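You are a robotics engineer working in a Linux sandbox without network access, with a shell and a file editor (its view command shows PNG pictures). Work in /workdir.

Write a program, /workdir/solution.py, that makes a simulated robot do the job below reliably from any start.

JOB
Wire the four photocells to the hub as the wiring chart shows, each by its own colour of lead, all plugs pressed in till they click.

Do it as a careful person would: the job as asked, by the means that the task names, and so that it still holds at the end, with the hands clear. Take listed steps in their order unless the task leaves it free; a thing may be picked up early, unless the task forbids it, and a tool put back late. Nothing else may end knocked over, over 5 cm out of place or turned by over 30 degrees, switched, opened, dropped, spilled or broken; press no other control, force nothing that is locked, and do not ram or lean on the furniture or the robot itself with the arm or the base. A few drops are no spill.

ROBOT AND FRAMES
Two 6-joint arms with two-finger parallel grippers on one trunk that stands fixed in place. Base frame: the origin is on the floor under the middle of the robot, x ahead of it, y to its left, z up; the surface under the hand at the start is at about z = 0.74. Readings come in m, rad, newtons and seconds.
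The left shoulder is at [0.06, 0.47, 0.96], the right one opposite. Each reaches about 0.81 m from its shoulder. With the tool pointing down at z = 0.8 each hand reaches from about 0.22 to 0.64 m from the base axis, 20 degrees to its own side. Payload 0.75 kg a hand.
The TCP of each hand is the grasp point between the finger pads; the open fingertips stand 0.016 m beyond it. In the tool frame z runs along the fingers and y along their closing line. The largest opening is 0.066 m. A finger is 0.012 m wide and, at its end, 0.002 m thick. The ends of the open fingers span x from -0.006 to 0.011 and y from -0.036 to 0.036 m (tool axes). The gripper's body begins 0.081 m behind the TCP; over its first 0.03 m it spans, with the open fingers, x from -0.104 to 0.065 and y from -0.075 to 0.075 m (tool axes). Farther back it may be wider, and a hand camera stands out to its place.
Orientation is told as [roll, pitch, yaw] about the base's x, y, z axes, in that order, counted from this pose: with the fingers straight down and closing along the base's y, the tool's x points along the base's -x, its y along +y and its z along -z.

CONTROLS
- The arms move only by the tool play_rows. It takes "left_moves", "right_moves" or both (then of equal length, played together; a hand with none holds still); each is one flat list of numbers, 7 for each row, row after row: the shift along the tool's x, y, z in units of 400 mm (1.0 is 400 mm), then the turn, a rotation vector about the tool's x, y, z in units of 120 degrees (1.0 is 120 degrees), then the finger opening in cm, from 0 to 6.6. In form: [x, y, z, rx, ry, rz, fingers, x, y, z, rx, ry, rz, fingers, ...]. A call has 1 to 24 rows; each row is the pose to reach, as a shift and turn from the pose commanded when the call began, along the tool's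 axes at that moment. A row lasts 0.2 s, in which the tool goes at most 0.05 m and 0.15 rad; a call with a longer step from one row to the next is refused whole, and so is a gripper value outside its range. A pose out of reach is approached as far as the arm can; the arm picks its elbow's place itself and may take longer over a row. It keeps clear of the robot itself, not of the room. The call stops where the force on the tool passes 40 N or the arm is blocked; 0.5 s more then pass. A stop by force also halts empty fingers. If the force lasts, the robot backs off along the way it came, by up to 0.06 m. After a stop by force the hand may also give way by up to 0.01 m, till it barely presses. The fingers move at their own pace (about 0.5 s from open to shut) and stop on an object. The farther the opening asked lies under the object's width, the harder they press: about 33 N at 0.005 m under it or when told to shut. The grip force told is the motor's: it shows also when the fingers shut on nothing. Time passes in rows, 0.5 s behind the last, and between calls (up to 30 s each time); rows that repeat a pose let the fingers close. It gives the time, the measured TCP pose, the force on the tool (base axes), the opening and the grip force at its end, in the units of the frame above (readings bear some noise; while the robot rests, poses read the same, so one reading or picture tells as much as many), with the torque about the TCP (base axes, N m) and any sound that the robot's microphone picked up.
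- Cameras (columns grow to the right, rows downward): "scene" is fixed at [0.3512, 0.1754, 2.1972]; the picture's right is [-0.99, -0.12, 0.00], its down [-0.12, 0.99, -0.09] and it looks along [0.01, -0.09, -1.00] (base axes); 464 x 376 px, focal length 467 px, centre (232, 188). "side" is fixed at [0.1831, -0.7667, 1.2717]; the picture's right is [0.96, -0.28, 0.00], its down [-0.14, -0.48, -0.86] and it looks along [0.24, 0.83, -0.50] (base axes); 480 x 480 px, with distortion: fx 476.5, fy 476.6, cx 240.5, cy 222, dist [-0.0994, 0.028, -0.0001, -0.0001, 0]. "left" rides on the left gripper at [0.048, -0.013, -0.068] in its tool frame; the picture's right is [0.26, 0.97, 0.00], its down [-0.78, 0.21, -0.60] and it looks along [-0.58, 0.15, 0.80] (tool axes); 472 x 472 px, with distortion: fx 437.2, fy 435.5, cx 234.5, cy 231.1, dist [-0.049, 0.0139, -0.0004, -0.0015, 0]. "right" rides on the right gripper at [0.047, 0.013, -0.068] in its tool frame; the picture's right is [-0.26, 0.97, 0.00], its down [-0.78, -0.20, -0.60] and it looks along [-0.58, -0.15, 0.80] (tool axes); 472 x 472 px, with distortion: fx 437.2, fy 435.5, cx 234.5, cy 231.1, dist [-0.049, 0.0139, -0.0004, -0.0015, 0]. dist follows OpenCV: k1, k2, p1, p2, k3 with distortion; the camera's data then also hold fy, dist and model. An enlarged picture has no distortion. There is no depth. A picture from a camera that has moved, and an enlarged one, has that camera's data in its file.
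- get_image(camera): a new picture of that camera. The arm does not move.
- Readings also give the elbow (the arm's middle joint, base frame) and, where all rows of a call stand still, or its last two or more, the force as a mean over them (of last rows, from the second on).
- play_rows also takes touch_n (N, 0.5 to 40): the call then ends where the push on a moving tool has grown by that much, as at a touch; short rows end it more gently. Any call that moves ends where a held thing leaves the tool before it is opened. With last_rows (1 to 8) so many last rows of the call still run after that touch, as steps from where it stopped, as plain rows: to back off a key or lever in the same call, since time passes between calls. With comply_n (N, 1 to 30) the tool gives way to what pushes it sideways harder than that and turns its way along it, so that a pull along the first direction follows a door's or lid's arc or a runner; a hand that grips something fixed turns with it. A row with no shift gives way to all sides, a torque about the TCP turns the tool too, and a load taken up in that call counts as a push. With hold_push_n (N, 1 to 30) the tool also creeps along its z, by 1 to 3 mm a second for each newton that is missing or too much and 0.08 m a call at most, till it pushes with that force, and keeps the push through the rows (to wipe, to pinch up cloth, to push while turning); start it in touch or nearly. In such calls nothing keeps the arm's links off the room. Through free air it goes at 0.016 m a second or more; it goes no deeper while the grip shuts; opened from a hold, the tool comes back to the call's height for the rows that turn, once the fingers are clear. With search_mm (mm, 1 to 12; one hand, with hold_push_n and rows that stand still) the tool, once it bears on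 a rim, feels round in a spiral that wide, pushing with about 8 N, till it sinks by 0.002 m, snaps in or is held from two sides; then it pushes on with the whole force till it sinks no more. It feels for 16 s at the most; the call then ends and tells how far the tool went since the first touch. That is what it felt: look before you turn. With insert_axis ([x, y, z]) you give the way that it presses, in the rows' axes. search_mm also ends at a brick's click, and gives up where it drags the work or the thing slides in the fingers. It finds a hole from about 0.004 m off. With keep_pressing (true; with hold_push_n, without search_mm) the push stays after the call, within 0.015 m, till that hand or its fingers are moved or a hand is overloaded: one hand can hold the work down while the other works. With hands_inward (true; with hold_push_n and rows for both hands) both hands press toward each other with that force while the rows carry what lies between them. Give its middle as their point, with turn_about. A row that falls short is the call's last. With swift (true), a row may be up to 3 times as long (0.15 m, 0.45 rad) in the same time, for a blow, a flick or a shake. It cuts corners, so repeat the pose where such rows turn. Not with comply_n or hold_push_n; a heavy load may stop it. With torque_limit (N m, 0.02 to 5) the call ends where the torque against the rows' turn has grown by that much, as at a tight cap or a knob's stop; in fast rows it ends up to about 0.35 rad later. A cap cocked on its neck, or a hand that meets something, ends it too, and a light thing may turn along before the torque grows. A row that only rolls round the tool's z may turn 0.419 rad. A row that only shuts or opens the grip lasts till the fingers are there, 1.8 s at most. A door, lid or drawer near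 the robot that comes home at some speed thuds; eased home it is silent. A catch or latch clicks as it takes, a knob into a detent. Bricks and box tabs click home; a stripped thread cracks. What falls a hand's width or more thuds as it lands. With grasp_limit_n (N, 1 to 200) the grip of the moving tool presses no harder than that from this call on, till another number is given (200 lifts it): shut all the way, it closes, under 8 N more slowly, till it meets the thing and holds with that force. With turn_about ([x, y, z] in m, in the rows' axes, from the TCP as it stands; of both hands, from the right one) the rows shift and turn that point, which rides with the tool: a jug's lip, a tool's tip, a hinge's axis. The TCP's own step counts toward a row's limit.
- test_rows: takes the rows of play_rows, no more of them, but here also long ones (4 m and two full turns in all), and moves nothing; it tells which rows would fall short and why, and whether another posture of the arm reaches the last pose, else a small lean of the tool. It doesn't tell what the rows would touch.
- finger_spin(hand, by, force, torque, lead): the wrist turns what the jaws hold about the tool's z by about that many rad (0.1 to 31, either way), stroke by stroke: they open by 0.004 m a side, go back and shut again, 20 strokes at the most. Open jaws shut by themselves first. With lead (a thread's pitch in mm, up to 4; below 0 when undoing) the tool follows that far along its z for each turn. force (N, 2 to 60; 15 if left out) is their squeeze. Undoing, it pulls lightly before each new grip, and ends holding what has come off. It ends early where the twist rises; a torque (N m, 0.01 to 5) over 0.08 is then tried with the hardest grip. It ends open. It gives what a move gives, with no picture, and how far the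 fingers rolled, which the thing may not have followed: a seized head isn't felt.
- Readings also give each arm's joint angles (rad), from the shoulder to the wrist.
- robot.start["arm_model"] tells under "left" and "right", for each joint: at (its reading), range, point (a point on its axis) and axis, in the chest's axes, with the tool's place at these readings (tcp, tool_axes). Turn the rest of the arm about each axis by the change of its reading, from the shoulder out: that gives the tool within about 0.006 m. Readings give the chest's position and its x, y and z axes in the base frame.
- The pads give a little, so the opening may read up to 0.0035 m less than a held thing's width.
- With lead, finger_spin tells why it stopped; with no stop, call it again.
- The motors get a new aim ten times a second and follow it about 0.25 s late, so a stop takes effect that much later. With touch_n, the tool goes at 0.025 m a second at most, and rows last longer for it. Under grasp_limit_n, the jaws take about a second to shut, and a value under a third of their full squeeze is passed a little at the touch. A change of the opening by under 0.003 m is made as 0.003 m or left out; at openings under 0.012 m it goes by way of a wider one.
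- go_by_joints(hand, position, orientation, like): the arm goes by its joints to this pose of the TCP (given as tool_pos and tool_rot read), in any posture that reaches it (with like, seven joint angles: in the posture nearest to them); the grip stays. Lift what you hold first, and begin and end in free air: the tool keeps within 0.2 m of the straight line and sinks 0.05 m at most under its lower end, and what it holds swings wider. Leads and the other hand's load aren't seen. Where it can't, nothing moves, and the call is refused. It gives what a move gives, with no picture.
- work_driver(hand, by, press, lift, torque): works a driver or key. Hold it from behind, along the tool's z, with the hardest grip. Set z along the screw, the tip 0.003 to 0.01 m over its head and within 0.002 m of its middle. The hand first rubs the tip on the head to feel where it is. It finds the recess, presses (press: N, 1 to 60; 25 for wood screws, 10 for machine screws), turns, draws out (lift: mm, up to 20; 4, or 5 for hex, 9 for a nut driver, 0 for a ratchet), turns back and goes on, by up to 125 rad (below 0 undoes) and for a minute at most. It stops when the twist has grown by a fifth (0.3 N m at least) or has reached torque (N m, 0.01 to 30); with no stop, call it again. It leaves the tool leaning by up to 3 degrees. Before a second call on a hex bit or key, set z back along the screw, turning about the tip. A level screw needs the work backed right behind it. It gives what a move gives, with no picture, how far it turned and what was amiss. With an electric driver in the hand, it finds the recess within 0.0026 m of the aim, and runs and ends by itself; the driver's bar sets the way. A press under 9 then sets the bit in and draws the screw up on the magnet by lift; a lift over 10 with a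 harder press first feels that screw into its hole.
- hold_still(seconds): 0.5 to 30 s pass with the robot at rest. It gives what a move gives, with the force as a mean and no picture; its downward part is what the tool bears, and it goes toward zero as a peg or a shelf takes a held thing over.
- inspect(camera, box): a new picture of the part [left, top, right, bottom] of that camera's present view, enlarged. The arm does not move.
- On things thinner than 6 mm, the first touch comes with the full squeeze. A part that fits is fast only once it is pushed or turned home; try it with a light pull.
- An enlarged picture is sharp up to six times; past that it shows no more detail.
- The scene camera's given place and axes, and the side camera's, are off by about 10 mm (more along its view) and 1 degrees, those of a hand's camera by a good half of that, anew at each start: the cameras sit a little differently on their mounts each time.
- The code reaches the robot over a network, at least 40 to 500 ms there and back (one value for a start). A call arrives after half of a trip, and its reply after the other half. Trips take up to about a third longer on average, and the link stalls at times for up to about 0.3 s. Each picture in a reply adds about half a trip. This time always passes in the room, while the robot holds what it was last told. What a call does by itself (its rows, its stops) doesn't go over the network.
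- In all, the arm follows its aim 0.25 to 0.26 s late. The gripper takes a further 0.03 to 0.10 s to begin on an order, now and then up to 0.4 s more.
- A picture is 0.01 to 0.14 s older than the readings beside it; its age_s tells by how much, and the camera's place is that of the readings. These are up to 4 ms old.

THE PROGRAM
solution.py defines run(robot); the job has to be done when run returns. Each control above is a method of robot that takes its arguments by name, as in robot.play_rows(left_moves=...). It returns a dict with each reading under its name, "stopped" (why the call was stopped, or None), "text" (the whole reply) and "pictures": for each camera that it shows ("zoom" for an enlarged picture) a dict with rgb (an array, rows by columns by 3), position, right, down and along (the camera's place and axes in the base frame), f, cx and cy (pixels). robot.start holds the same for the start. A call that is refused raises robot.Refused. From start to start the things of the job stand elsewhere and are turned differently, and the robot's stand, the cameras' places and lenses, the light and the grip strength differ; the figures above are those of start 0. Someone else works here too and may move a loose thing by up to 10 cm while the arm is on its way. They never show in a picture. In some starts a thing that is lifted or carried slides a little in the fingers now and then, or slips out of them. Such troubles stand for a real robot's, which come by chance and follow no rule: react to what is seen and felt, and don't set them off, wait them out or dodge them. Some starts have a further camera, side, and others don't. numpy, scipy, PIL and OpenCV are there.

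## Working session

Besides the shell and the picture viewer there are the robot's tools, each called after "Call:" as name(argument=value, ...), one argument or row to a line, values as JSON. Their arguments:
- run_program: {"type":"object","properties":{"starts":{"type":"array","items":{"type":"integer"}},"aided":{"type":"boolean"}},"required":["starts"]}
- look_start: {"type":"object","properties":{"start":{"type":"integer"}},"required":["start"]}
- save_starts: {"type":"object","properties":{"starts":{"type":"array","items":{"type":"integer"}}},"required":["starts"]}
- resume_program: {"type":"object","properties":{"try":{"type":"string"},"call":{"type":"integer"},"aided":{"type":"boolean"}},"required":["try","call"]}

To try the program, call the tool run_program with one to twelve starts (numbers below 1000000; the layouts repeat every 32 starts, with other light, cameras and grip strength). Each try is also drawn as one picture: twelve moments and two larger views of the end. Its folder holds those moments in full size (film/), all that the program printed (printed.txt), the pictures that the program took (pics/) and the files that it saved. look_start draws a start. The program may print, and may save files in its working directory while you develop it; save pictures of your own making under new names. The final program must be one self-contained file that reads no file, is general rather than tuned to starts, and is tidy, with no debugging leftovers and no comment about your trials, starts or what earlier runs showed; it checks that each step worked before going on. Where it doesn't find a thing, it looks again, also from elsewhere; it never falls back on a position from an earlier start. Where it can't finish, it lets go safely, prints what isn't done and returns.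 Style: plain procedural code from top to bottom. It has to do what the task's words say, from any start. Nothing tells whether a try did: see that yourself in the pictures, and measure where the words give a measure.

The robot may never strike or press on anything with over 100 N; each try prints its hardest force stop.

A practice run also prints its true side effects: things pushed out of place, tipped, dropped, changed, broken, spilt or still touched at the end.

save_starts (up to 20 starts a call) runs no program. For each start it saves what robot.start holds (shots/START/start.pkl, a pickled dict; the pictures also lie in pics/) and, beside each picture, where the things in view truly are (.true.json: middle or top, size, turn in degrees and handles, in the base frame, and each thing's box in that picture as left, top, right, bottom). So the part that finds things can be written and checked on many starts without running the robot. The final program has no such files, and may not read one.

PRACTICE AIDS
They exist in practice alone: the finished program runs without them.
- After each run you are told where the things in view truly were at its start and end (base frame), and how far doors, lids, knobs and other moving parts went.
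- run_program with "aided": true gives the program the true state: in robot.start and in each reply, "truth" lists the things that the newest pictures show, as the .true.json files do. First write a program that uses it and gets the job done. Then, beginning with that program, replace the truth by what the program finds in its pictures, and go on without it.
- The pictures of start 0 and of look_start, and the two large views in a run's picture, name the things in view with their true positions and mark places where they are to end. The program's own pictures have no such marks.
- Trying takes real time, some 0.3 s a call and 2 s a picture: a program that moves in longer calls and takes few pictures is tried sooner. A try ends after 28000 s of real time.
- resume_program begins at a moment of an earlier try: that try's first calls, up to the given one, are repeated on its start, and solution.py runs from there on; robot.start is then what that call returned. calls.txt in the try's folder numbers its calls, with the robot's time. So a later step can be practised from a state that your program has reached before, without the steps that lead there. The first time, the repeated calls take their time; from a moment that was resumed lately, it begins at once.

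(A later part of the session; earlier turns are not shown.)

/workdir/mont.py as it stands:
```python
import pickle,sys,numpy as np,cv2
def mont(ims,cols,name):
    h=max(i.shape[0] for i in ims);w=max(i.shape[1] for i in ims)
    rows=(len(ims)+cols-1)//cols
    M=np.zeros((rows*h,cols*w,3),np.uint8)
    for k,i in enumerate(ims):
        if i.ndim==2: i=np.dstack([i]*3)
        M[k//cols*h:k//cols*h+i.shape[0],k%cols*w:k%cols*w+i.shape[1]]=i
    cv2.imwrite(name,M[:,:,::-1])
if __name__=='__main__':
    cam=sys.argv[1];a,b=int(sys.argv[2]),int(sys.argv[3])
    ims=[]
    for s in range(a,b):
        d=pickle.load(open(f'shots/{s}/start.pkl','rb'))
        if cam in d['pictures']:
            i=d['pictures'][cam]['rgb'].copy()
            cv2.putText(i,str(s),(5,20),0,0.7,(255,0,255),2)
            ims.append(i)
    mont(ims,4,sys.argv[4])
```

View /workdir/runs/003_start0/film.png

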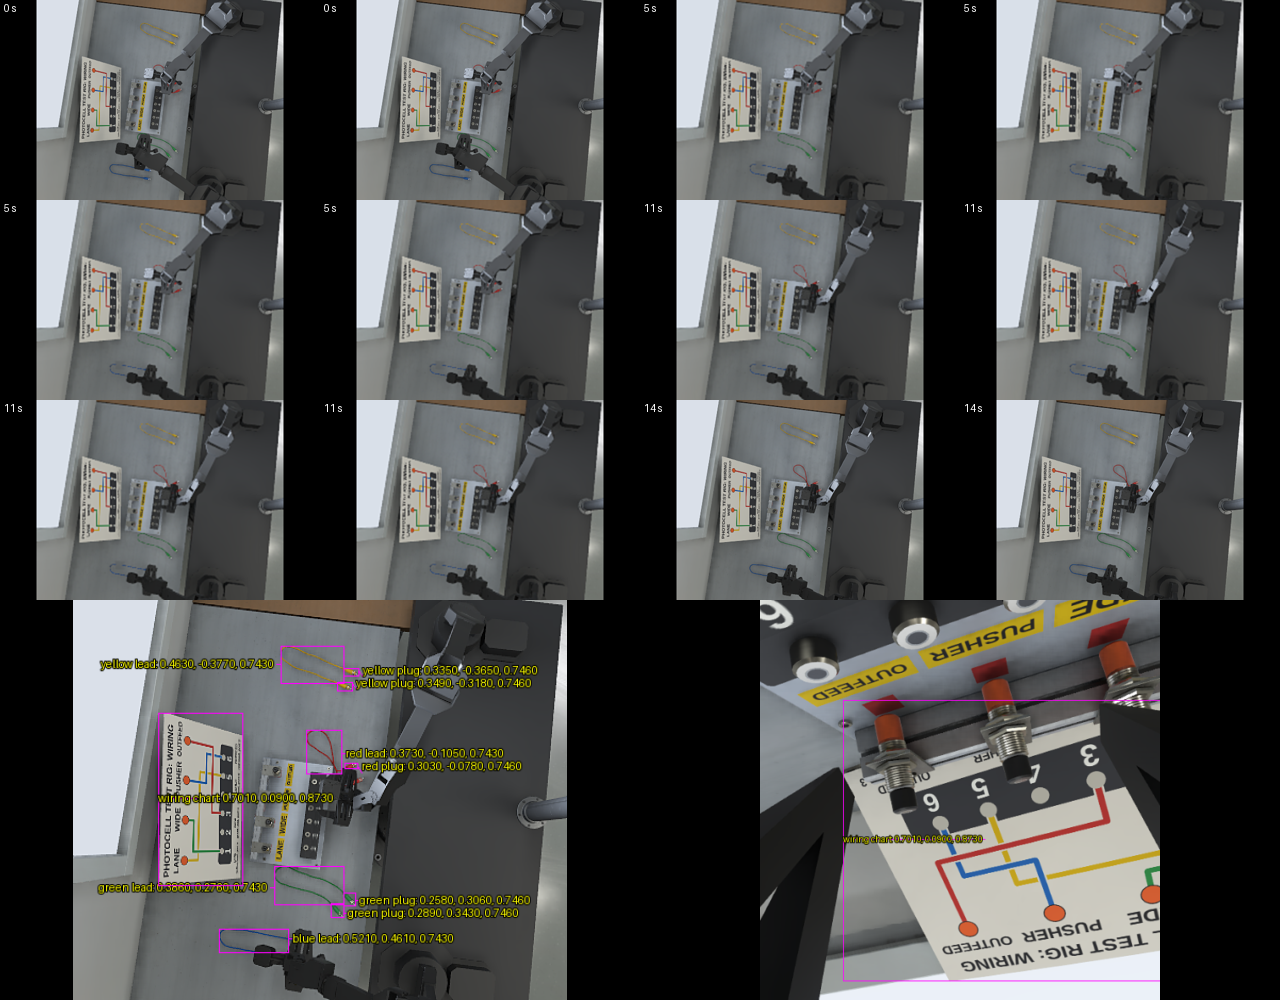

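```bash
cd /workdir; cat > mp.py <<'E'
import sys,cv2,glob
from mont import mont
out=sys.argv[1];cols=int(sys.argv[2])
ims=[]
for f in sys.argv[3:]:
    i=cv2.imread(f)[:,:,::-1].copy()
    cv2.putText(i,f.split('/')[-1][:-4],(3,14),0,0.5,(255,0,255),1)
    ims.append(i)
mont(ims,cols,out)
E
p=runs/003_start0/pics; python3 mp.py tmp/a.png 3 $p/00[1-4]_zoom.png $p/007_left.png $p/008_zoom.png $p/014_side.png $p/015_zoom.png $p/016_zoom.png
```

```text
(no output)
```

View /workdir/tmp/a.png

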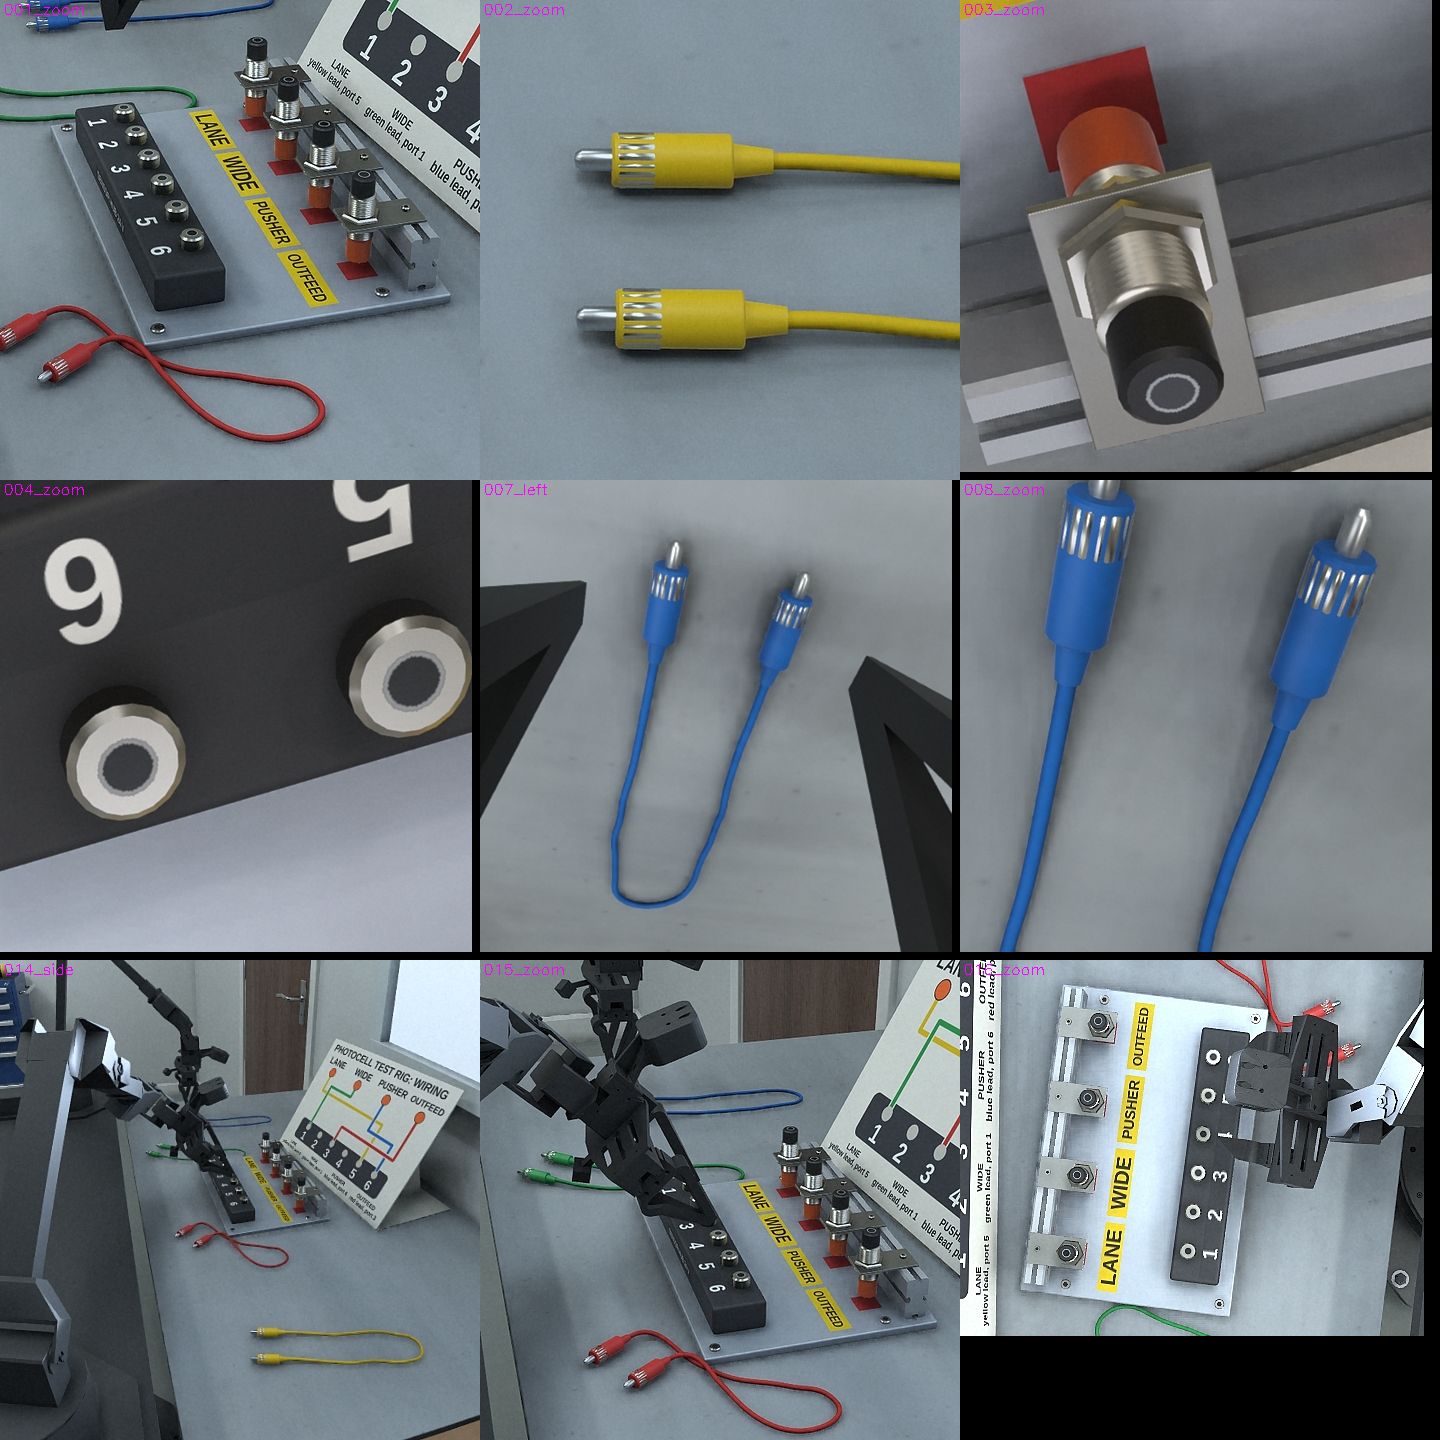

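```bash
cd /workdir
cat > tmp/c.py <<'E'
import pickle,numpy as np
from scipy.spatial.transform import Rotation as Ro
np.set_printoptions(precision=3,suppress=True,linewidth=250)
R0=np.diag([-1.,1,-1])
for s in range(0,40):
    d=pickle.load(open(f'shots/{s}/start.pkl','rb'))
    o=f'{s} '
    for h in ['left']:
        R=Ro.from_euler('xyz',d[h+'_tool_rot']).as_matrix()@R0
        p=d['pictures'][h]
        o+=f"{R.T@(p['position']-d[h+'_tool_pos'])} {R.T@p['along']} {R.T@p['right']} {p['f']} {p['rgb'].shape[:2]} "
    p=d['pictures']['scene']
    o+=f"| {p['position']} {p['f']} {p['rgb'].shape[:2]} {'dist' in p} | {d['pictures']['side']['position']} {np.array(d['arm_model']['left']['point'][1])}"
    print(o)
E
python3 tmp/c.py
```

```text
0 [ 0.048 -0.013 -0.068] [-0.577  0.153  0.803] [ 0.255  0.967 -0.001] 437.2 (472, 472) | [0.351 0.175 2.197] 466.6 (376, 464) False | [ 0.183 -0.767  1.272] [0.06 0.47 0.  ]
1 [ 0.047 -0.013 -0.068] [-0.576  0.155  0.803] [ 0.259  0.966 -0.001] 437.2 (472, 472) | [0.069 0.126 1.763] 373.8 (376, 464) False | [0.112 0.798 1.274] [0.06 0.47 0.  ]
2 [ 0.047 -0.013 -0.068] [-0.577  0.153  0.802] [ 0.256  0.967 -0.   ] 437.2 (472, 472) | [ 0.509 -0.005  2.168] 516.5 (376, 464) False | [0.024 0.903 1.208] [0.06 0.47 0.  ]
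3 [ 0.047 -0.012 -0.068] [-0.575  0.153  0.803] [ 0.254  0.967 -0.002] 437.2 (472, 472) | [0.489 0.185 1.791] 377.6 (376, 464) False | [0.024 0.768 1.15 ] [0.06 0.47 0.  ]
4 [ 0.048 -0.012 -0.068] [-0.576  0.152  0.803] [0.255 0.967 0.   ] 437.2 (472, 472) | [-0.107 -0.088  1.817] 432.4 (376, 464) False | [0.074 0.888 1.166] [0.06 0.47 0.  ]
5 [ 0.047 -0.013 -0.068] [-0.575  0.153  0.804] [0.258 0.966 0.   ] 437.2 (472, 472) | [ 0.013 -0.034  1.739] 377.3 (376, 464) False | [ 0.346 -0.88   1.076] [0.06 0.47 0.  ]
6 [ 0.048 -0.012 -0.068] [-0.578  0.152  0.802] [0.256 0.967 0.001] 437.2 (472, 472) | [0.458 0.117 1.814] 394.5 (376, 464) False | [0.071 0.827 1.15 ] [0.06 0.47 0.  ]
7 [ 0.048 -0.013 -0.067] [-0.576  0.152  0.803] [0.255 0.967 0.001] 437.2 (472, 472) | [ 0.538 -0.223  1.833] 426.3 (376, 464) False | [-0.128 -1.158  1.426] [0.06 0.47 0.  ]
8 [ 0.048 -0.012 -0.068] [-0.577  0.155  0.802] [ 0.258  0.966 -0.001] 437.2 (472, 472) | [0.58  0.042 2.153] 516.5 (376, 464) False | [ 0.091 -0.828  1.177] [0.06 0.47 0.  ]
9 [ 0.047 -0.013 -0.068] [-0.578  0.154  0.801] [ 0.257  0.966 -0.001] 437.2 (472, 472) | [0.004 0.063 1.786] 404.6 (376, 464) False | [0.019 1.16  1.278] [0.06 0.47 0.  ]
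10 [ 0.047 -0.012 -0.068] [-0.578  0.153  0.802] [ 0.254  0.967 -0.001] 437.2 (472, 472) | [0.518 0.051 1.833] 394.6 (376, 464) False | [ 0.35  -0.875  1.29 ] [0.06 0.47 0.  ]
11 [ 0.047 -0.013 -0.068] [-0.578  0.152  0.802] [0.256 0.967 0.001] 437.2 (472, 472) | [0.57  0.263 1.793] 404.2 (376, 464) False | [0.152 0.898 1.211] [0.06 0.47 0.  ]
12 [ 0.048 -0.012 -0.067] [-0.576  0.152  0.803] [0.255 0.967 0.001] 437.2 (472, 472) | [-0.017  0.066  2.156] 516.5 (376, 464) False | [0.184 0.858 1.179] [0.06 0.47 0.  ]
13 [ 0.047 -0.013 -0.068] [-0.575  0.153  0.803] [ 0.254  0.967 -0.002] 437.2 (472, 472) | [0.175 0.001 1.801] 377.6 (376, 464) False | [0.206 0.832 1.24 ] [0.06 0.47 0.  ]
14 [ 0.047 -0.013 -0.068] [-0.575  0.152  0.804] [ 0.255  0.967 -0.   ] 437.2 (472, 472) | [ 0.045 -0.057  2.15 ] 516.5 (376, 464) False | [0.155 0.884 1.2  ] [0.06 0.47 0.  ]
15 [ 0.047 -0.013 -0.068] [-0.577  0.153  0.803] [0.257 0.966 0.001] 437.2 (472, 472) | [0.636 0.041 1.801] 427.2 (376, 464) False | [-0.124  0.792  1.274] [0.06 0.47 0.  ]
16 [ 0.047 -0.012 -0.068] [-0.576  0.154  0.803] [ 0.257  0.967 -0.002] 437.2 (472, 472) | [ 0.193 -0.126  1.769] 410.5 (376, 464) False | [ 0.043 -0.687  1.131] [0.06 0.47 0.  ]
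17 [ 0.047 -0.013 -0.068] [-0.576  0.153  0.803] [0.256 0.967 0.   ] 437.2 (472, 472) | [ 0.518 -0.096  2.181] 516.5 (376, 464) False | [0.059 0.904 1.3  ] [0.06 0.47 0.  ]
18 [ 0.048 -0.013 -0.068] [-0.578  0.153  0.801] [ 0.254  0.967 -0.002] 437.2 (472, 472) | [0.41  0.039 1.819] 311.4 (376, 464) False | [ 0.05  -0.868  1.171] [0.06 0.47 0.  ]
19 [ 0.048 -0.013 -0.068] [-0.576  0.154  0.803] [ 0.256  0.966 -0.001] 437.2 (472, 472) | [0.079 0.003 1.837] 410.4 (376, 464) False | [ 0.116 -0.774  1.23 ] [0.06 0.47 0.  ]
20 [ 0.048 -0.013 -0.068] [-0.577  0.153  0.802] [ 0.256  0.967 -0.001] 437.2 (472, 472) | [0.409 0.028 1.887] 430.2 (376, 464) False | [-0.432  0.873  2.214] [0.06 0.47 0.  ]
21 [ 0.048 -0.013 -0.068] [-0.578  0.15   0.803] [0.253 0.967 0.001] 437.2 (472, 472) | [ 0.616 -0.278  1.746] 411.9 (376, 464) False | [0.166 0.814 1.097] [0.06 0.47 0.  ]
22 [ 0.048 -0.013 -0.068] [-0.577  0.155  0.802] [ 0.257  0.966 -0.002] 437.2 (472, 472) | [0.469 0.123 2.21 ] 516.5 (376, 464) False | [0.129 0.872 1.201] [0.06 0.47 0.  ]
23 [ 0.048 -0.013 -0.068] [-0.577  0.153  0.802] [ 0.257  0.967 -0.   ] 437.2 (472, 472) | [0.322 0.022 2.148] 452.1 (376, 464) False | [ 0.059 -0.819  1.263] [0.06 0.47 0.  ]
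24 [ 0.047 -0.013 -0.067] [-0.577  0.154  0.802] [ 0.258  0.966 -0.   ] 437.2 (472, 472) | [0.611 0.258 1.821] 379.1 (376, 464) False | [-0.032  0.793  1.272] [0.06 0.47 0.  ]
25 [ 0.048 -0.012 -0.068] [-0.577  0.152  0.802] [0.256 0.967 0.002] 437.2 (472, 472) | [ 0.622 -0.006  1.823] 425.7 (376, 464) False | [ 0.201 -0.887  1.213] [0.06 0.47 0.  ]
26 [ 0.047 -0.013 -0.068] [-0.577  0.154  0.803] [ 0.256  0.967 -0.002] 437.2 (472, 472) | [0.659 0.133 2.198] 516.5 (376, 464) False | [0.136 0.924 1.27 ] [0.06 0.47 0.  ]
27 [ 0.047 -0.012 -0.068] [-0.577  0.152  0.803] [0.255 0.967 0.001] 437.2 (472, 472) | [0.089 0.008 1.788] 388.8 (376, 464) False | [0.142 0.793 1.117] [0.06 0.47 0.  ]
28 [ 0.047 -0.012 -0.068] [-0.576  0.153  0.803] [ 0.256  0.967 -0.001] 437.2 (472, 472) | [0.509 0.291 1.808] 446.1 (376, 464) False | [0.077 0.857 1.126] [0.06 0.47 0.  ]
29 [ 0.048 -0.012 -0.068] [-0.577  0.15   0.803] [0.256 0.967 0.003] 437.2 (472, 472) | [ 0.442 -0.03   1.861] 397.8 (376, 464) False | [0.022 0.968 1.281] [0.06 0.47 0.  ]
30 [ 0.047 -0.013 -0.068] [-0.577  0.15   0.803] [0.254 0.967 0.001] 437.2 (472, 472) | [0.087 0.094 1.789] 398.6 (376, 464) False | [0.024 1.262 1.217] [0.06 0.47 0.  ]
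31 [ 0.048 -0.013 -0.067] [-0.576  0.153  0.803] [0.257 0.966 0.001] 437.2 (472, 472) | [0.513 0.051 2.163] 516.5 (376, 464) False | [ 0.101 -0.783  1.293] [0.06 0.47 0.  ]
32 [ 0.048 -0.013 -0.068] [-0.576  0.153  0.803] [ 0.255  0.967 -0.001] 437.2 (472, 472) | [0.628 0.135 1.821] 420.9 (376, 464) False | [ 0.302 -0.814  1.201] [0.06 0.47 0.  ]
33 [ 0.047 -0.013 -0.068] [-0.577  0.154  0.802] [ 0.256  0.967 -0.001] 437.2 (472, 472) | [0.61  0.048 1.769] 390.2 (376, 464) False | [0.103 0.839 1.148] [0.06 0.47 0.  ]
34 [ 0.047 -0.013 -0.068] [-0.576  0.153  0.803] [0.258 0.966 0.001] 437.2 (472, 472) | [0.512 0.094 2.173] 516.5 (376, 464) False | [0.044 0.882 1.281] [0.06 0.47 0.  ]
35 [ 0.047 -0.013 -0.068] [-0.576  0.153  0.803] [ 0.256  0.967 -0.   ] 437.2 (472, 472) | [0.585 0.297 1.742] 426.8 (376, 464) False | [0.143 0.809 1.172] [0.06 0.47 0.  ]
36 [ 0.047 -0.012 -0.068] [-0.578  0.152  0.802] [ 0.254  0.967 -0.001] 437.2 (472, 472) | [-0.13  -0.026  2.184] 516.5 (376, 464) False | [ 0.039 -0.897  1.268] [0.06 0.47 0.  ]
37 [ 0.048 -0.013 -0.067] [-0.577  0.154  0.802] [ 0.256  0.967 -0.001] 437.2 (472, 472) | [0.018 0.001 1.74 ] 377.3 (376, 464) False | [0.162 0.772 1.246] [0.06 0.47 0.  ]
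38 [ 0.048 -0.012 -0.068] [-0.579  0.154  0.801] [ 0.255  0.967 -0.001] 437.2 (472, 472) | [ 0.642 -0.099  1.773] 404.2 (376, 464) False | [-0.452  1.286  1.561] [0.06 0.47 0.  ]
39 [ 0.047 -0.012 -0.066] [-0.577  0.151  0.803] [0.255 0.967 0.002] 437.2 (472, 472) | [ 0.054 -0.011  1.777] 392.3 (376, 464) False | [0.106 0.713 1.182] [0.06 0.47 0.  ]
```

```bash
cd /workdir; cat > tmp/tri.py <<'E'
import json,numpy as np
np.set_printoptions(precision=4,suppress=True,linewidth=250)
def cam(f):
    c=json.load(open(f)); return c
def ray(c,u,v):
    d=np.array(c['right'])*(u-c['cx'])/c['f']+np.array(c['down'])*(v-c['cy'])/c['f']+np.array(c['along']); return np.array(c['position']),d/np.linalg.norm(d)
def tri(rs):
    A=sum(np.eye(3)-np.outer(d,d) for p,d in rs);b=sum((np.eye(3)-np.outer(d,d))@p for p,d in rs)
    x=np.linalg.solve(A,b); return x,np.linalg.norm(np.cross(x-rs[0][0],rs[0][1]))
p='runs/003_start0/pics/'
s=cam(p+'001_zoom.json');t=cam(p+'016_zoom.json')
S=[(124,108),(136,130),(148,153),(162,179),(176,205),(192,234),(257,40),(288,80),(323,124),(363,174),(67,128),(158,328),(382,291),(155,282),(226,272)]
T=[(1188,1251),(1193,1212),(1198,1173),(1203,1134),(1208,1095),(1213,1057),(1069,1252),(1079,1176),(1089,1099),(1099,1023),(1219,1304),(1256,1019),(1104,1000),(1252,1037),(1202,1031)]
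for a,b in zip(S,T):
    print(*tri([ray(s,*a),ray(t,b[0]-960,b[1]-960)]))
E
python3 tmp/tri.py; python3 mont.py left 1 13 tmp/a.png
```

```text
[0.4029 0.1831 0.772 ] 0.012549288717655782
[0.4026 0.1451 0.7723] 0.012348077319369684
[0.402  0.1069 0.773 ] 0.011865731743197659
[0.4019 0.0684 0.7726] 0.01176340353101652
[0.4014 0.0299 0.7736] 0.01135830233981817
[ 0.4012 -0.0081  0.7732] 0.011429555229807287
[0.5139 0.1967 0.8086] 0.013256301463303534
[0.5137 0.1241 0.8077] 0.012819555558222437
[0.5132 0.0501 0.8084] 0.01216048717142529
[ 0.5128 -0.0238  0.8089] 0.01171488551993732
[0.367  0.2318 0.7353] 0.01273049664646996
[ 0.3642 -0.056   0.7383] 0.011615078797041007
[ 0.518  -0.0575  0.7376] 0.011028066364700264
[ 0.3671 -0.0346  0.759 ] 0.012813782510345985
[ 0.416  -0.0348  0.7576] 0.011733336572157442
```

View /workdir/tmp/a.png

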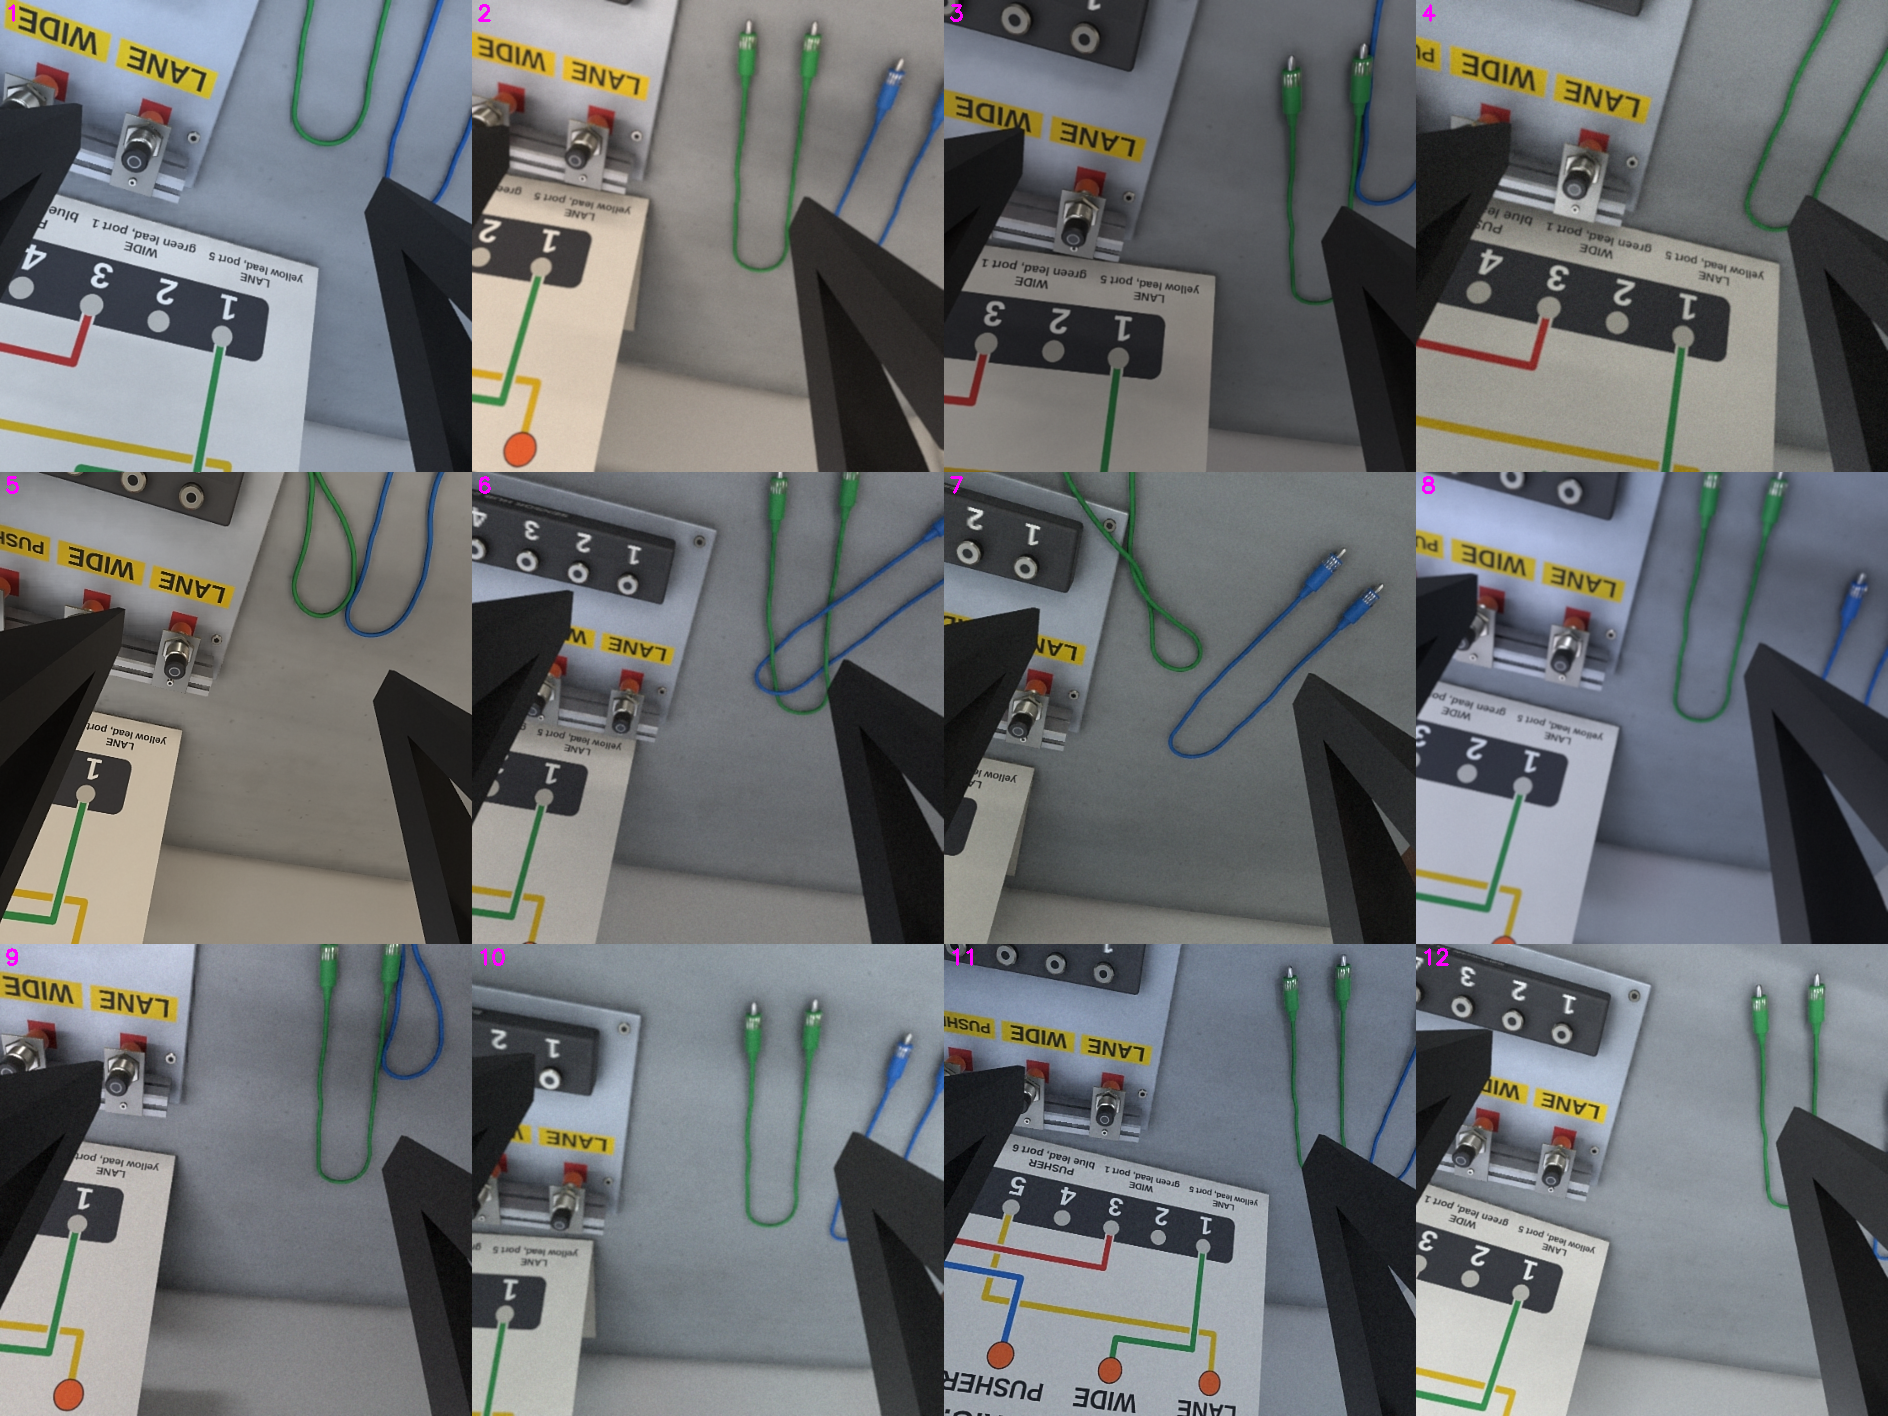

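```bash
cd /workdir
mkdir -p exp; cat > exp/lib0.py <<'E'
import numpy as np, cv2, pickle, time
from scipy.spatial.transform import Rotation as Rot
np.set_printoptions(precision=4,suppress=True,linewidth=200)
DOWN=np.diag([-1.,1,-1])
S={}
def pose(R,p):
    T=np.eye(4);T[:3,:3]=R;T[:3,3]=p;return T
def unit(v): v=np.asarray(v,float); return v/np.linalg.norm(v)
def tool(h,r=None):
    r=r or S['last']
    return pose(Rot.from_euler('xyz',r[h+'_tool_rot']).as_matrix()@DOWN,r[h+'_tool_pos'])
def aim(heading,pitch):
    z=np.array([np.cos(heading)*np.cos(pitch),np.sin(heading)*np.cos(pitch),-np.sin(pitch)])
    y=np.array([-np.sin(heading),np.cos(heading),0]);return np.column_stack([np.cross(y,z),y,z])
def begin(robot):
    S['robot']=robot;S['last']=robot.start if 'left_tool_pos' in robot.start else robot.hold_still(seconds=0.5)
    S['grip']={h:(S['last'][h+'_width']*100 if S['last'][h+'_grip_force']<3 else 0) for h in('left','right')}
    S['grip']={h:min(6.6,v) for h,v in S['grip'].items()}
    S['log']=[]
def play(h,rels,**kw):
    rows=[]
    for D in rels: rows+=list(D[:3,3]/0.4)+list(Rot.from_matrix(D[:3,:3]).as_rotvec()/np.radians(120))+[S['grip'][h]]
    S['last']=S['robot'].play_rows(**{h+'_moves':[float(v) for v in rows]},**kw)
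    if S['last']['stopped']: print('stopped',S['last']['stopped'])
    return S['last']
def move(h,T,step=0.03,turn=0.12,**kw):
    D=np.linalg.inv(tool(h))@T
    return rel(h,D,step,turn,**kw)
def rel(h,D,step=0.03,turn=0.12,**kw):
    rv=Rot.from_matrix(D[:3,:3]).as_rotvec()
    n=int(max(np.linalg.norm(D[:3,3])/step,np.linalg.norm(rv)/turn))+1
    P=[pose(Rot.from_rotvec(rv*k/n).as_matrix(),D[:3,3]*k/n) for k in range(n+1)]
    for a in range(0,n,24):
        B=np.linalg.inv(P[a]); r=play(h,[B@Q for Q in P[a+1:a+25]],**kw)
        if r['stopped']: break
    return r
def shift(h,d,**kw):
    return rel(h,pose(np.eye(3),tool(h)[:3,:3].T@np.array(d,float)),**kw)
def grip(h,w,**kw):
    S['grip'][h]=w; return play(h,[np.eye(4)],**kw)
def plugs(c,r=None):
    return [(t['centre'],t.get('yaw'),t.get('tilt')) for t in (r or S['last']).get('truth',[]) if t['name']==c+' plug']
def snap(cam,box=None,tag=''):
    r=S['robot'].inspect(camera=cam,box=[int(b) for b in box]) if box is not None else S['robot'].get_image(camera=cam)
    p=r['pictures']['zoom' if box is not None else cam]
    S['log'].append(dict(cam=cam,tag=tag,pic=p,truth=r.get('truth'),last={k:v for k,v in S['last'].items() if k not in('pictures','truth')}))
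    return r
def around(cam,X,size):
    c=S['cams'][cam]; d=np.array(X)-c['position']; z=d@c['along']; u=c['cx']+c['f']*(d@c['right'])/z; v=c['cy']+c['f']*(d@c['down'])/z
    H,W=c['rgb'].shape[:2]
    u=np.clip(u,size/2,W-size/2);v=np.clip(v,size/2,H-size/2)
    return snap(cam,[u-size/2,v-size/2,u+size/2,v+size/2])
def dump(): pickle.dump(S['log'],open('log.pkl','wb'))
def say(h,tag=''):
    r=S['last'];print(tag,r['time_s'],r[h+'_tool_pos'],r[h+'_tool_rot'],'F',r[h+'_ft_force'],'w',r[h+'_width'],r[h+'_grip_force'])
def extra(r=None):
    r=r or S['last']
    print('   ',{k:v for k,v in r.items() if k not in('text','truth','pictures','time_s') and not k.startswith(('left_','right_','chest')) and 'joints allow' not in k})
E
cat > tmp/o.py <<'E'
import json,numpy as np
exec(open('tmp/tri.py').read().split("p='runs")[0])
c=cam('runs/003_start0/pics/007_left.json')
for u,v in [(185,127),(307,155)]:
    p,d=ray(c,u,v); print(p+d*(0.746-p[2])/d[2])
E
python3 tmp/o.py
```

```text
[0.3941 0.4435 0.746 ]
[0.3935 0.4904 0.746 ]
```

```bash
cd /workdir; cat > exp/e1.py <<'E'
def run(robot):
    begin(robot); S['cams']=robot.start['pictures']; t0=time.time()
    h='left'
    move('right',pose(aim(0.5,1.2),[0.35,-0.15,1.05]))
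    S['grip'][h]=3.5
    T=pose(aim(0,np.pi/2),[0.394,0.440,0.80]); move(h,T); say(h); move(h,T); say(h)
    snap('left')
    T=pose(aim(0,np.pi/2),[0.394,0.440,0.745]); move(h,T,touch_n=5); say(h,'touch'); extra()
    snap('left'); around('side',[0.394,0.44,0.76],80)
    shift(h,[0,0,0.002]); say(h)
    grip(h,0); say(h,'grip'); extra(); print(plugs('blue'))
    snap('left')
    shift(h,[0,0,0.1]); say(h); print(plugs('blue'))
    snap('left');around('side',[0.45,0.44,0.8],160)
    shift(h,[0,0,0.15]); say(h); print(plugs('blue'))
    around('side',[0.45,0.44,0.87],200)
    move(h,pose(aim(-0.8,0.6),[0.40,0.2,1.2]));say(h); print(plugs('blue'))
    snap('side')
    move(h,pose(aim(-1.0,0.0),[0.36,0.0,1.36]));say(h); print(plugs('blue'))
    for k in range(16):
        S['last']=robot.hold_still(seconds=0.5); print(S['last']['time_s'],plugs('blue'))
    snap('side');snap('left');snap('scene')
    for k in range(4):
        S['last']=robot.hold_still(seconds=5); print(S['last']['time_s'],plugs('blue'))
    print([t for t in S['last']['truth'] if 'blue' in t['name']])
    print('real',time.time()-t0)
    h='right'
    move(h,pose(aim(0.9,0.95),[0.36,-0.1,0.85]));say(h)
    for d in [[0.001,0,0]]*5+[[-0.001,0,0]]*8+[[0,0.001,0]]*6+[[0,-0.001,0]]*6+[[0,0,0.001]]*6:
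        shift(h,d); say(h,d)
    snap('right');snap('side')
    dump()
E
cat exp/lib0.py exp/e1.py > solution.py
```

```text
(no output)
```

Call:
run_program(
  starts=[0],
  aided=true,
)

```text
start 0: the program ran to its end; ended at 116 s after 75 calls; force stops 0; side effects: blue cell lead b is still touched; picture: runs/004_start0/film.png
truly, at the start (base frame, m): yellow lead middle [0.463, -0.377, 0.743]; yellow plug middle [0.349, -0.318, 0.746], turned -106.0 degrees; yellow plug middle [0.335, -0.365, 0.746], turned -106.0 degrees; green lead middle [0.386, 0.276, 0.743]; green plug middle [0.289, 0.343, 0.746], turned -130.0 degrees; green plug middle [0.258, 0.306, 0.746], turned -130.0 degrees; blue lead middle [0.521, 0.461, 0.743]; blue plug middle [0.396, 0.489, 0.746], turned -92.0 degrees; blue plug middle [0.394, 0.441, 0.746], turned -92.0 degrees; red lead middle [0.373, -0.105, 0.743]; red plug middle [0.277, -0.038, 0.746], turned -58.0 degrees; red plug middle [0.303, -0.078, 0.746], turned -58.0 degrees; wiring chart middle [0.701, 0.09, 0.873], turned -83.0 degrees
truly, at the end (base frame, m): yellow lead middle [0.463, -0.377, 0.743]; yellow plug middle [0.349, -0.318, 0.746], turned -106.0 degrees; yellow plug middle [0.335, -0.365, 0.746], turned -106.0 degrees; green lead middle [0.386, 0.276, 0.743]; green plug middle [0.289, 0.343, 0.746], turned -130.0 degrees; green plug middle [0.258, 0.306, 0.746], turned -130.0 degrees; blue lead middle [0.368, -0.052, 1.226]; blue plug middle [0.38, -0.051, 0.998], turned 39.0 degrees; blue plug middle [0.357, -0.019, 1.364], turned -148.0 degrees; red lead middle [0.373, -0.105, 0.743]; red plug middle [0.277, -0.038, 0.746], turned -58.0 degrees; red plug middle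 [0.303, -0.078, 0.746], turned -58.0 degrees; wiring chart middle [0.701, 0.09, 0.873], turned -83.0 degrees
0995, 0.8518] [-0.005, -0.618, 0.911] F [-0.9, -2.6, 2.0] w 0.0659 0.1
[-0.001, 0, 0] 87.4 [0.3634, -0.0999, 0.8517] [-0.005, -0.618, 0.908] F [-0.5, -1.6, 1.5] w 0.0659 0.0
[-0.001, 0, 0] 88.5 [0.3635, -0.0999, 0.8517] [-0.005, -0.618, 0.908] F [0.1, -1.1, 1.4] w 0.0659 0.0
[-0.001, 0, 0] 89.7 [0.3635, -0.1001, 0.8515] [-0.005, -0.618, 0.908] F [4.5, 3.9, -0.5] w 0.0659 0.0
[-0.001, 0, 0] 90.9 [0.363, -0.1002, 0.8512] [-0.005, -0.618, 0.904] F [3.6, 3.1, 0.3] w 0.0659 0.0
[-0.001, 0, 0] 92.1 [0.3618, -0.0996, 0.8512] [-0.005, -0.618, 0.904] F [4.2, 2.7, 1.4] w 0.0659 0.0
[-0.001, 0, 0] 93.2 [0.3613, -0.0997, 0.8508] [-0.005, -0.618, 0.904] F [4.8, 2.4, -0.6] w 0.0659 0.1
[0, 0.001, 0] 94.4 [0.3601, -0.0993, 0.8502] [-0.005, -0.616, 0.904] F [2.8, 1.8, -1.5] w 0.0659 0.0
[0, 0.001, 0] 95.6 [0.36, -0.0993, 0.8502] [-0.005, -0.616, 0.904] F [2.6, 1.2, -0.6] w 0.0659 0.0
[0, 0.001, 0] 96.7 [0.3592, -0.0986, 0.8503] [-0.005, -0.616, 0.904] F [-0.9, -1.7, -0.1] w 0.0659 0.0
[0, 0.001, 0] 97.8 [0.3592, -0.0986, 0.8503] [-0.005, -0.616, 0.904] F [-1.7, -2.7, -0.2] w 0.0659 0.0
[0, 0.001, 0] 99.0 [0.3589, -0.0985, 0.8502] [-0.005, -0.616, 0.904] F [-1.8, -4.8, -0.5] w 0.0659 0.1
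[0, 0.001, 0] 100.2 [0.358, -0.0976, 0.8502] [-0.005, -0.616, 0.904] F [-3.8, -5.5, 0.9] w 0.0659 0.1
[0, -0.001, 0] 101.3 [0.3579, -0.0973, 0.8501] [-0.002, -0.616, 0.899] F [-3.4, -3.9, 1.4] w 0.0659 0.1
[0, -0.001, 0] 102.5 [0.3578, -0.0969, 0.8502] [0.0, -0.616, 0.899] F [-3.1, -2.4, 0.9] w 0.0659 0.0
[0, -0.001, 0] 103.7 [0.3577, -0.0967, 0.8503] [0.0, -0.616, 0.901] F [-1.3, 0.2, 0.3] w 0.0659 0.1
[0, -0.001, 0] 104.9 [0.3576, -0.0966, 0.8503] [0.0, -0.616, 0.901] F [-0.9, 1.3, 0.3] w 0.0659 0.0
[0, -0.001, 0] 106.1 [0.3573, -0.0964, 0.8503] [0.0, -0.616, 0.904] F [1.7, 3.9, -0.9] w 0.0659 0.1
[0, -0.001, 0] 107.2 [0.3576, -0.0973, 0.8498] [0.0, -0.616, 0.904] F [2.6, 4.5, -1.1] w 0.0659 0.0
[0, 0, 0.001] 108.3 [0.3577, -0.0976, 0.8497] [0.0, -0.614, 0.904] F [1.1, 3.0, -1.5] w 0.0659 0.0
[0, 0, 0.001] 109.5 [0.3578, -0.0978, 0.8497] [-0.002, -0.614, 0.906] F [3.2, 3.8, -2.6] w 0.0659 0.1
[0, 0, 0.001] 110.6 [0.3573, -0.098, 0.8494] [-0.002, -0.613, 0.906] F [3.0, 5.0, -3.4] w 0.0659 0.1
[0, 0, 0.001] 111.7 [0.357, -0.0985, 0.8489] [-0.005, -0.611, 0.911] F [3.6, 3.7, -4.4] w 0.0659 0.0
[0, 0, 0.001] 112.9 [0.3566, -0.0989, 0.8492] [0.0, -0.607, 0.904] F [2.7, 5.2, -3.4] w 0.0659 0.1
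[0, 0, 0.001] 114.1 [0.3564, -0.0994, 0.8495] [-0.003, -0.606, 0.91] F [3.2, 3.5, -4.3] w 0.0659 0.1
```

```bash
cd /workdir; d=$(ls -d runs/* | tail -1); ls $d $d/pics; cut -c1-260 $d/printed.txt | head -48
```

```text
runs/004_start0:
calls.txt
film
film.png
log.pkl
pics
printed.txt
solution.py

runs/004_start0/pics:
000_left.json
000_left.png
000_right.json
000_right.png
000_scene.json
000_scene.png
000_side.json
000_side.png
005_left.json
005_left.png
007_left.json
007_left.png
008_zoom.json
008_zoom.png
012_left.json
012_left.png
015_left.json
015_left.png
016_zoom.json
016_zoom.png
018_zoom.json
018_zoom.png
021_side.json
021_side.png
043_side.json
043_side.png
044_left.json
044_left.png
045_scene.json
045_scene.png
092_right.json
092_right.png
093_side.json
093_side.png
 4.9 [0.3974, 0.4362, 0.8023] [-0.009, -0.011, 0.0] F [1.2, -1.4, 2.4] w 0.0349 0.0
 6.0 [0.3954, 0.4383, 0.8008] [0.0, -0.007, -0.01] F [0.6, -0.2, 1.9] w 0.0349 0.0
stopped stopped in row 2 (left hand): the force on the tool changed by as much as was asked; the commanded pose now lies on the row's line, as far along as the tool got
touch 9.9 [0.3933, 0.4401, 0.7558] [0.002, 0.003, -0.003] F [-1.0, 0.3, 4.0] w 0.0352 0.1
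    {'stopped': "stopped in row 2 (left hand): the force on the tool changed by as much as was asked; the commanded pose now lies on the row's line, as far along as the tool got", 'stopped in row 2 (left hand)': "the force on the tool changed by as much as was
 12.4 [0.3932, 0.44, 0.7559] [0.003, 0.003, -0.003] F [1.7, -0.2, -1.6] w 0.0352 0.1
grip 13.8 [0.3922, 0.4394, 0.7558] [0.0, 0.009, -0.005] F [1.3, -0.1, -0.3] w 0.0115 33.0
    {'stopped': None}
[([0.396, 0.489, 0.747], -92.0, 90), ([0.394, 0.439, 0.747], -94.0, 90)]
 16.1 [0.3876, 0.4403, 0.8522] [0.002, 0.023, -0.007] F [-1.1, -1.3, -4.3] w 0.0115 32.9
[([0.396, 0.492, 0.747], -91.0, 90), ([0.389, 0.44, 0.843], -94.0, 91)]
 19.7 [0.3868, 0.441, 1.0004] [0.002, 0.024, -0.005] F [0.7, -0.6, -3.9] w 0.0115 33.9
[([0.391, 0.497, 0.75], -150.0, 75), ([0.389, 0.441, 0.99], -93.0, 91)]
 23.5 [0.3972, 0.2036, 1.2001] [0.033, -0.965, -0.815] F [-3.9, 3.4, -3.6] w 0.0115 32.4
[([0.414, 0.112, 0.83], 50.0, 9), ([0.404, 0.195, 1.196], -137.0, 35)]
 26.9 [0.3559, -0.0015, 1.3598] [1.148, -1.553, -2.15] F [-3.5, 7.8, -6.7] w 0.0115 32.6
[([0.404, -0.016, 1.003], 50.0, 7), ([0.358, -0.015, 1.361], -148.0, 4)]
28.3 [([0.369, -0.079, 1.001], 35.0, 5), ([0.359, -0.016, 1.362], -148.0, 4)]
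29.8 [([0.377, -0.061, 0.999], 38.0, 2), ([0.359, -0.016, 1.362], -148.0, 4)]
31.2 [([0.38, -0.053, 0.998], 39.0, 1), ([0.358, -0.016, 1.363], -148.0, 4)]
32.6 [([0.38, -0.051, 0.998], 39.0, 1), ([0.358, -0.016, 1.363], -148.0, 4)]
34.1 [([0.38, -0.051, 0.998], 39.0, 1), ([0.358, -0.016, 1.363], -148.0, 4)]
35.6 [([0.38, -0.051, 0.998], 39.0, 1), ([0.358, -0.016, 1.363], -148.0, 4)]
37.0 [([0.38, -0.051, 0.998], 39.0, 1), ([0.358, -0.016, 1.364], -148.0, 4)]
38.5 [([0.38, -0.051, 0.998], 39.0, 1), ([0.358, -0.016, 1.364], -148.0, 4)]
40.0 [([0.38, -0.051, 0.998], 39.0, 1), ([0.358, -0.016, 1.364], -148.0, 4)]
41.4 [([0.38, -0.051, 0.998], 39.0, 1), ([0.358, -0.016, 1.364], -148.0, 4)]
42.9 [([0.38, -0.051, 0.998], 39.0, 1), ([0.358, -0.016, 1.364], -148.0, 4)]
44.3 [([0.38, -0.051, 0.998], 39.0, 1), ([0.358, -0.017, 1.364], -148.0, 4)]
45.8 [([0.38, -0.051, 0.998], 39.0, 1), ([0.358, -0.017, 1.364], -148.0, 4)]
47.2 [([0.38, -0.051, 0.998], 39.0, 1), ([0.358, -0.017, 1.364], -148.0, 4)]
48.6 [([0.38, -0.051, 0.998], 39.0, 1), ([0.358, -0.017, 1.364], -148.0, 4)]
50.0 [([0.38, -0.051, 0.998], 39.0, 1), ([0.358, -0.017, 1.364], -148.0, 4)]
57.8 [([0.38, -0.051, 0.998], 39.0, 1), ([0.357, -0.017, 1.364], -148.0, 4)]
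63.8 [([0.38, -0.051, 0.998], 39.0, 1), ([0.357, -0.017, 1.364], -148.0, 4)]
69.7 [([0.38, -0.051, 0.998], 39.0, 1), ([0.357, -0.018, 1.364], -148.0, 4)]
75.7 [([0.38, -0.051, 0.998], 39.0, 1), ([0.357, -0.018, 1.364], -148.0, 4)]
[{'name': 'blue lead', 'centre': [0.368, -0.051, 1.226], 'corners': [[0.355, -0.019, 1.392], [0.355, -0.067, 1.235], [0.381, -0.052, 1.031], [0.356, -0.019, 1.387]], 'top_z': 1.406}, {'name': 'blue plug', 'centre': [0.38, -0.051, 0.998], 'size': [0.013, 0.013,
real 87.03085374832153
 78.0 [0.3613, -0.0977, 0.8567] [-0.002, -0.627, 0.908] F [0.0, 1.4, 3.0] w 0.0659 0.0
[0.001, 0, 0] 79.3 [0.3615, -0.0976, 0.8549] [-0.002, -0.628, 0.906] F [-0.6, 1.5, 1.7] w 0.0659 0.0
[0.001, 0, 0] 80.4 [0.3614, -0.0977, 0.8544] [-0.002, -0.626, 0.906] F [-3.4, -0.5, 3.3] w 0.0659 0.0
[0.001, 0, 0] 81.7 [0.3617, -0.0989, 0.853] [0.0, -0.621, 0.904] F [-4.5, -3.3, 1.6] w 0.0659 0.0
[0.001, 0, 0] 82.8 [0.3623, -0.0995, 0.8517] [0.0, -0.62, 0.904] F [-5.9, -5.0, 1.9] w 0.0659 0.1
[0.001, 0, 0] 84.0 [0.3622, -0.0996, 0.8515] [0.0, -0.616, 0.906] F [-5.5, -4.3, 1.4] w 0.0659 0.0
[-0.001, 0, 0] 85.1 [0.3624, -0.0995, 0.8516] [0.0, -0.616, 0.906] F [-5.9, -4.4, 0.8] w 0.0659 0.0
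[-0.001, 0, 0] 86.3 [0.3628, -0.0995, 0.8518] [-0.005, -0.618, 0.911] F [-0.9, -2.6, 2.0] w 0.0659 0.1
[-0.001, 0, 0] 87.4 [0.3634, -0.0999, 0.8517] [-0.005, -0.618, 0.908] F [-0.5, -1.6, 1.5] w 0.0659 0.0
```

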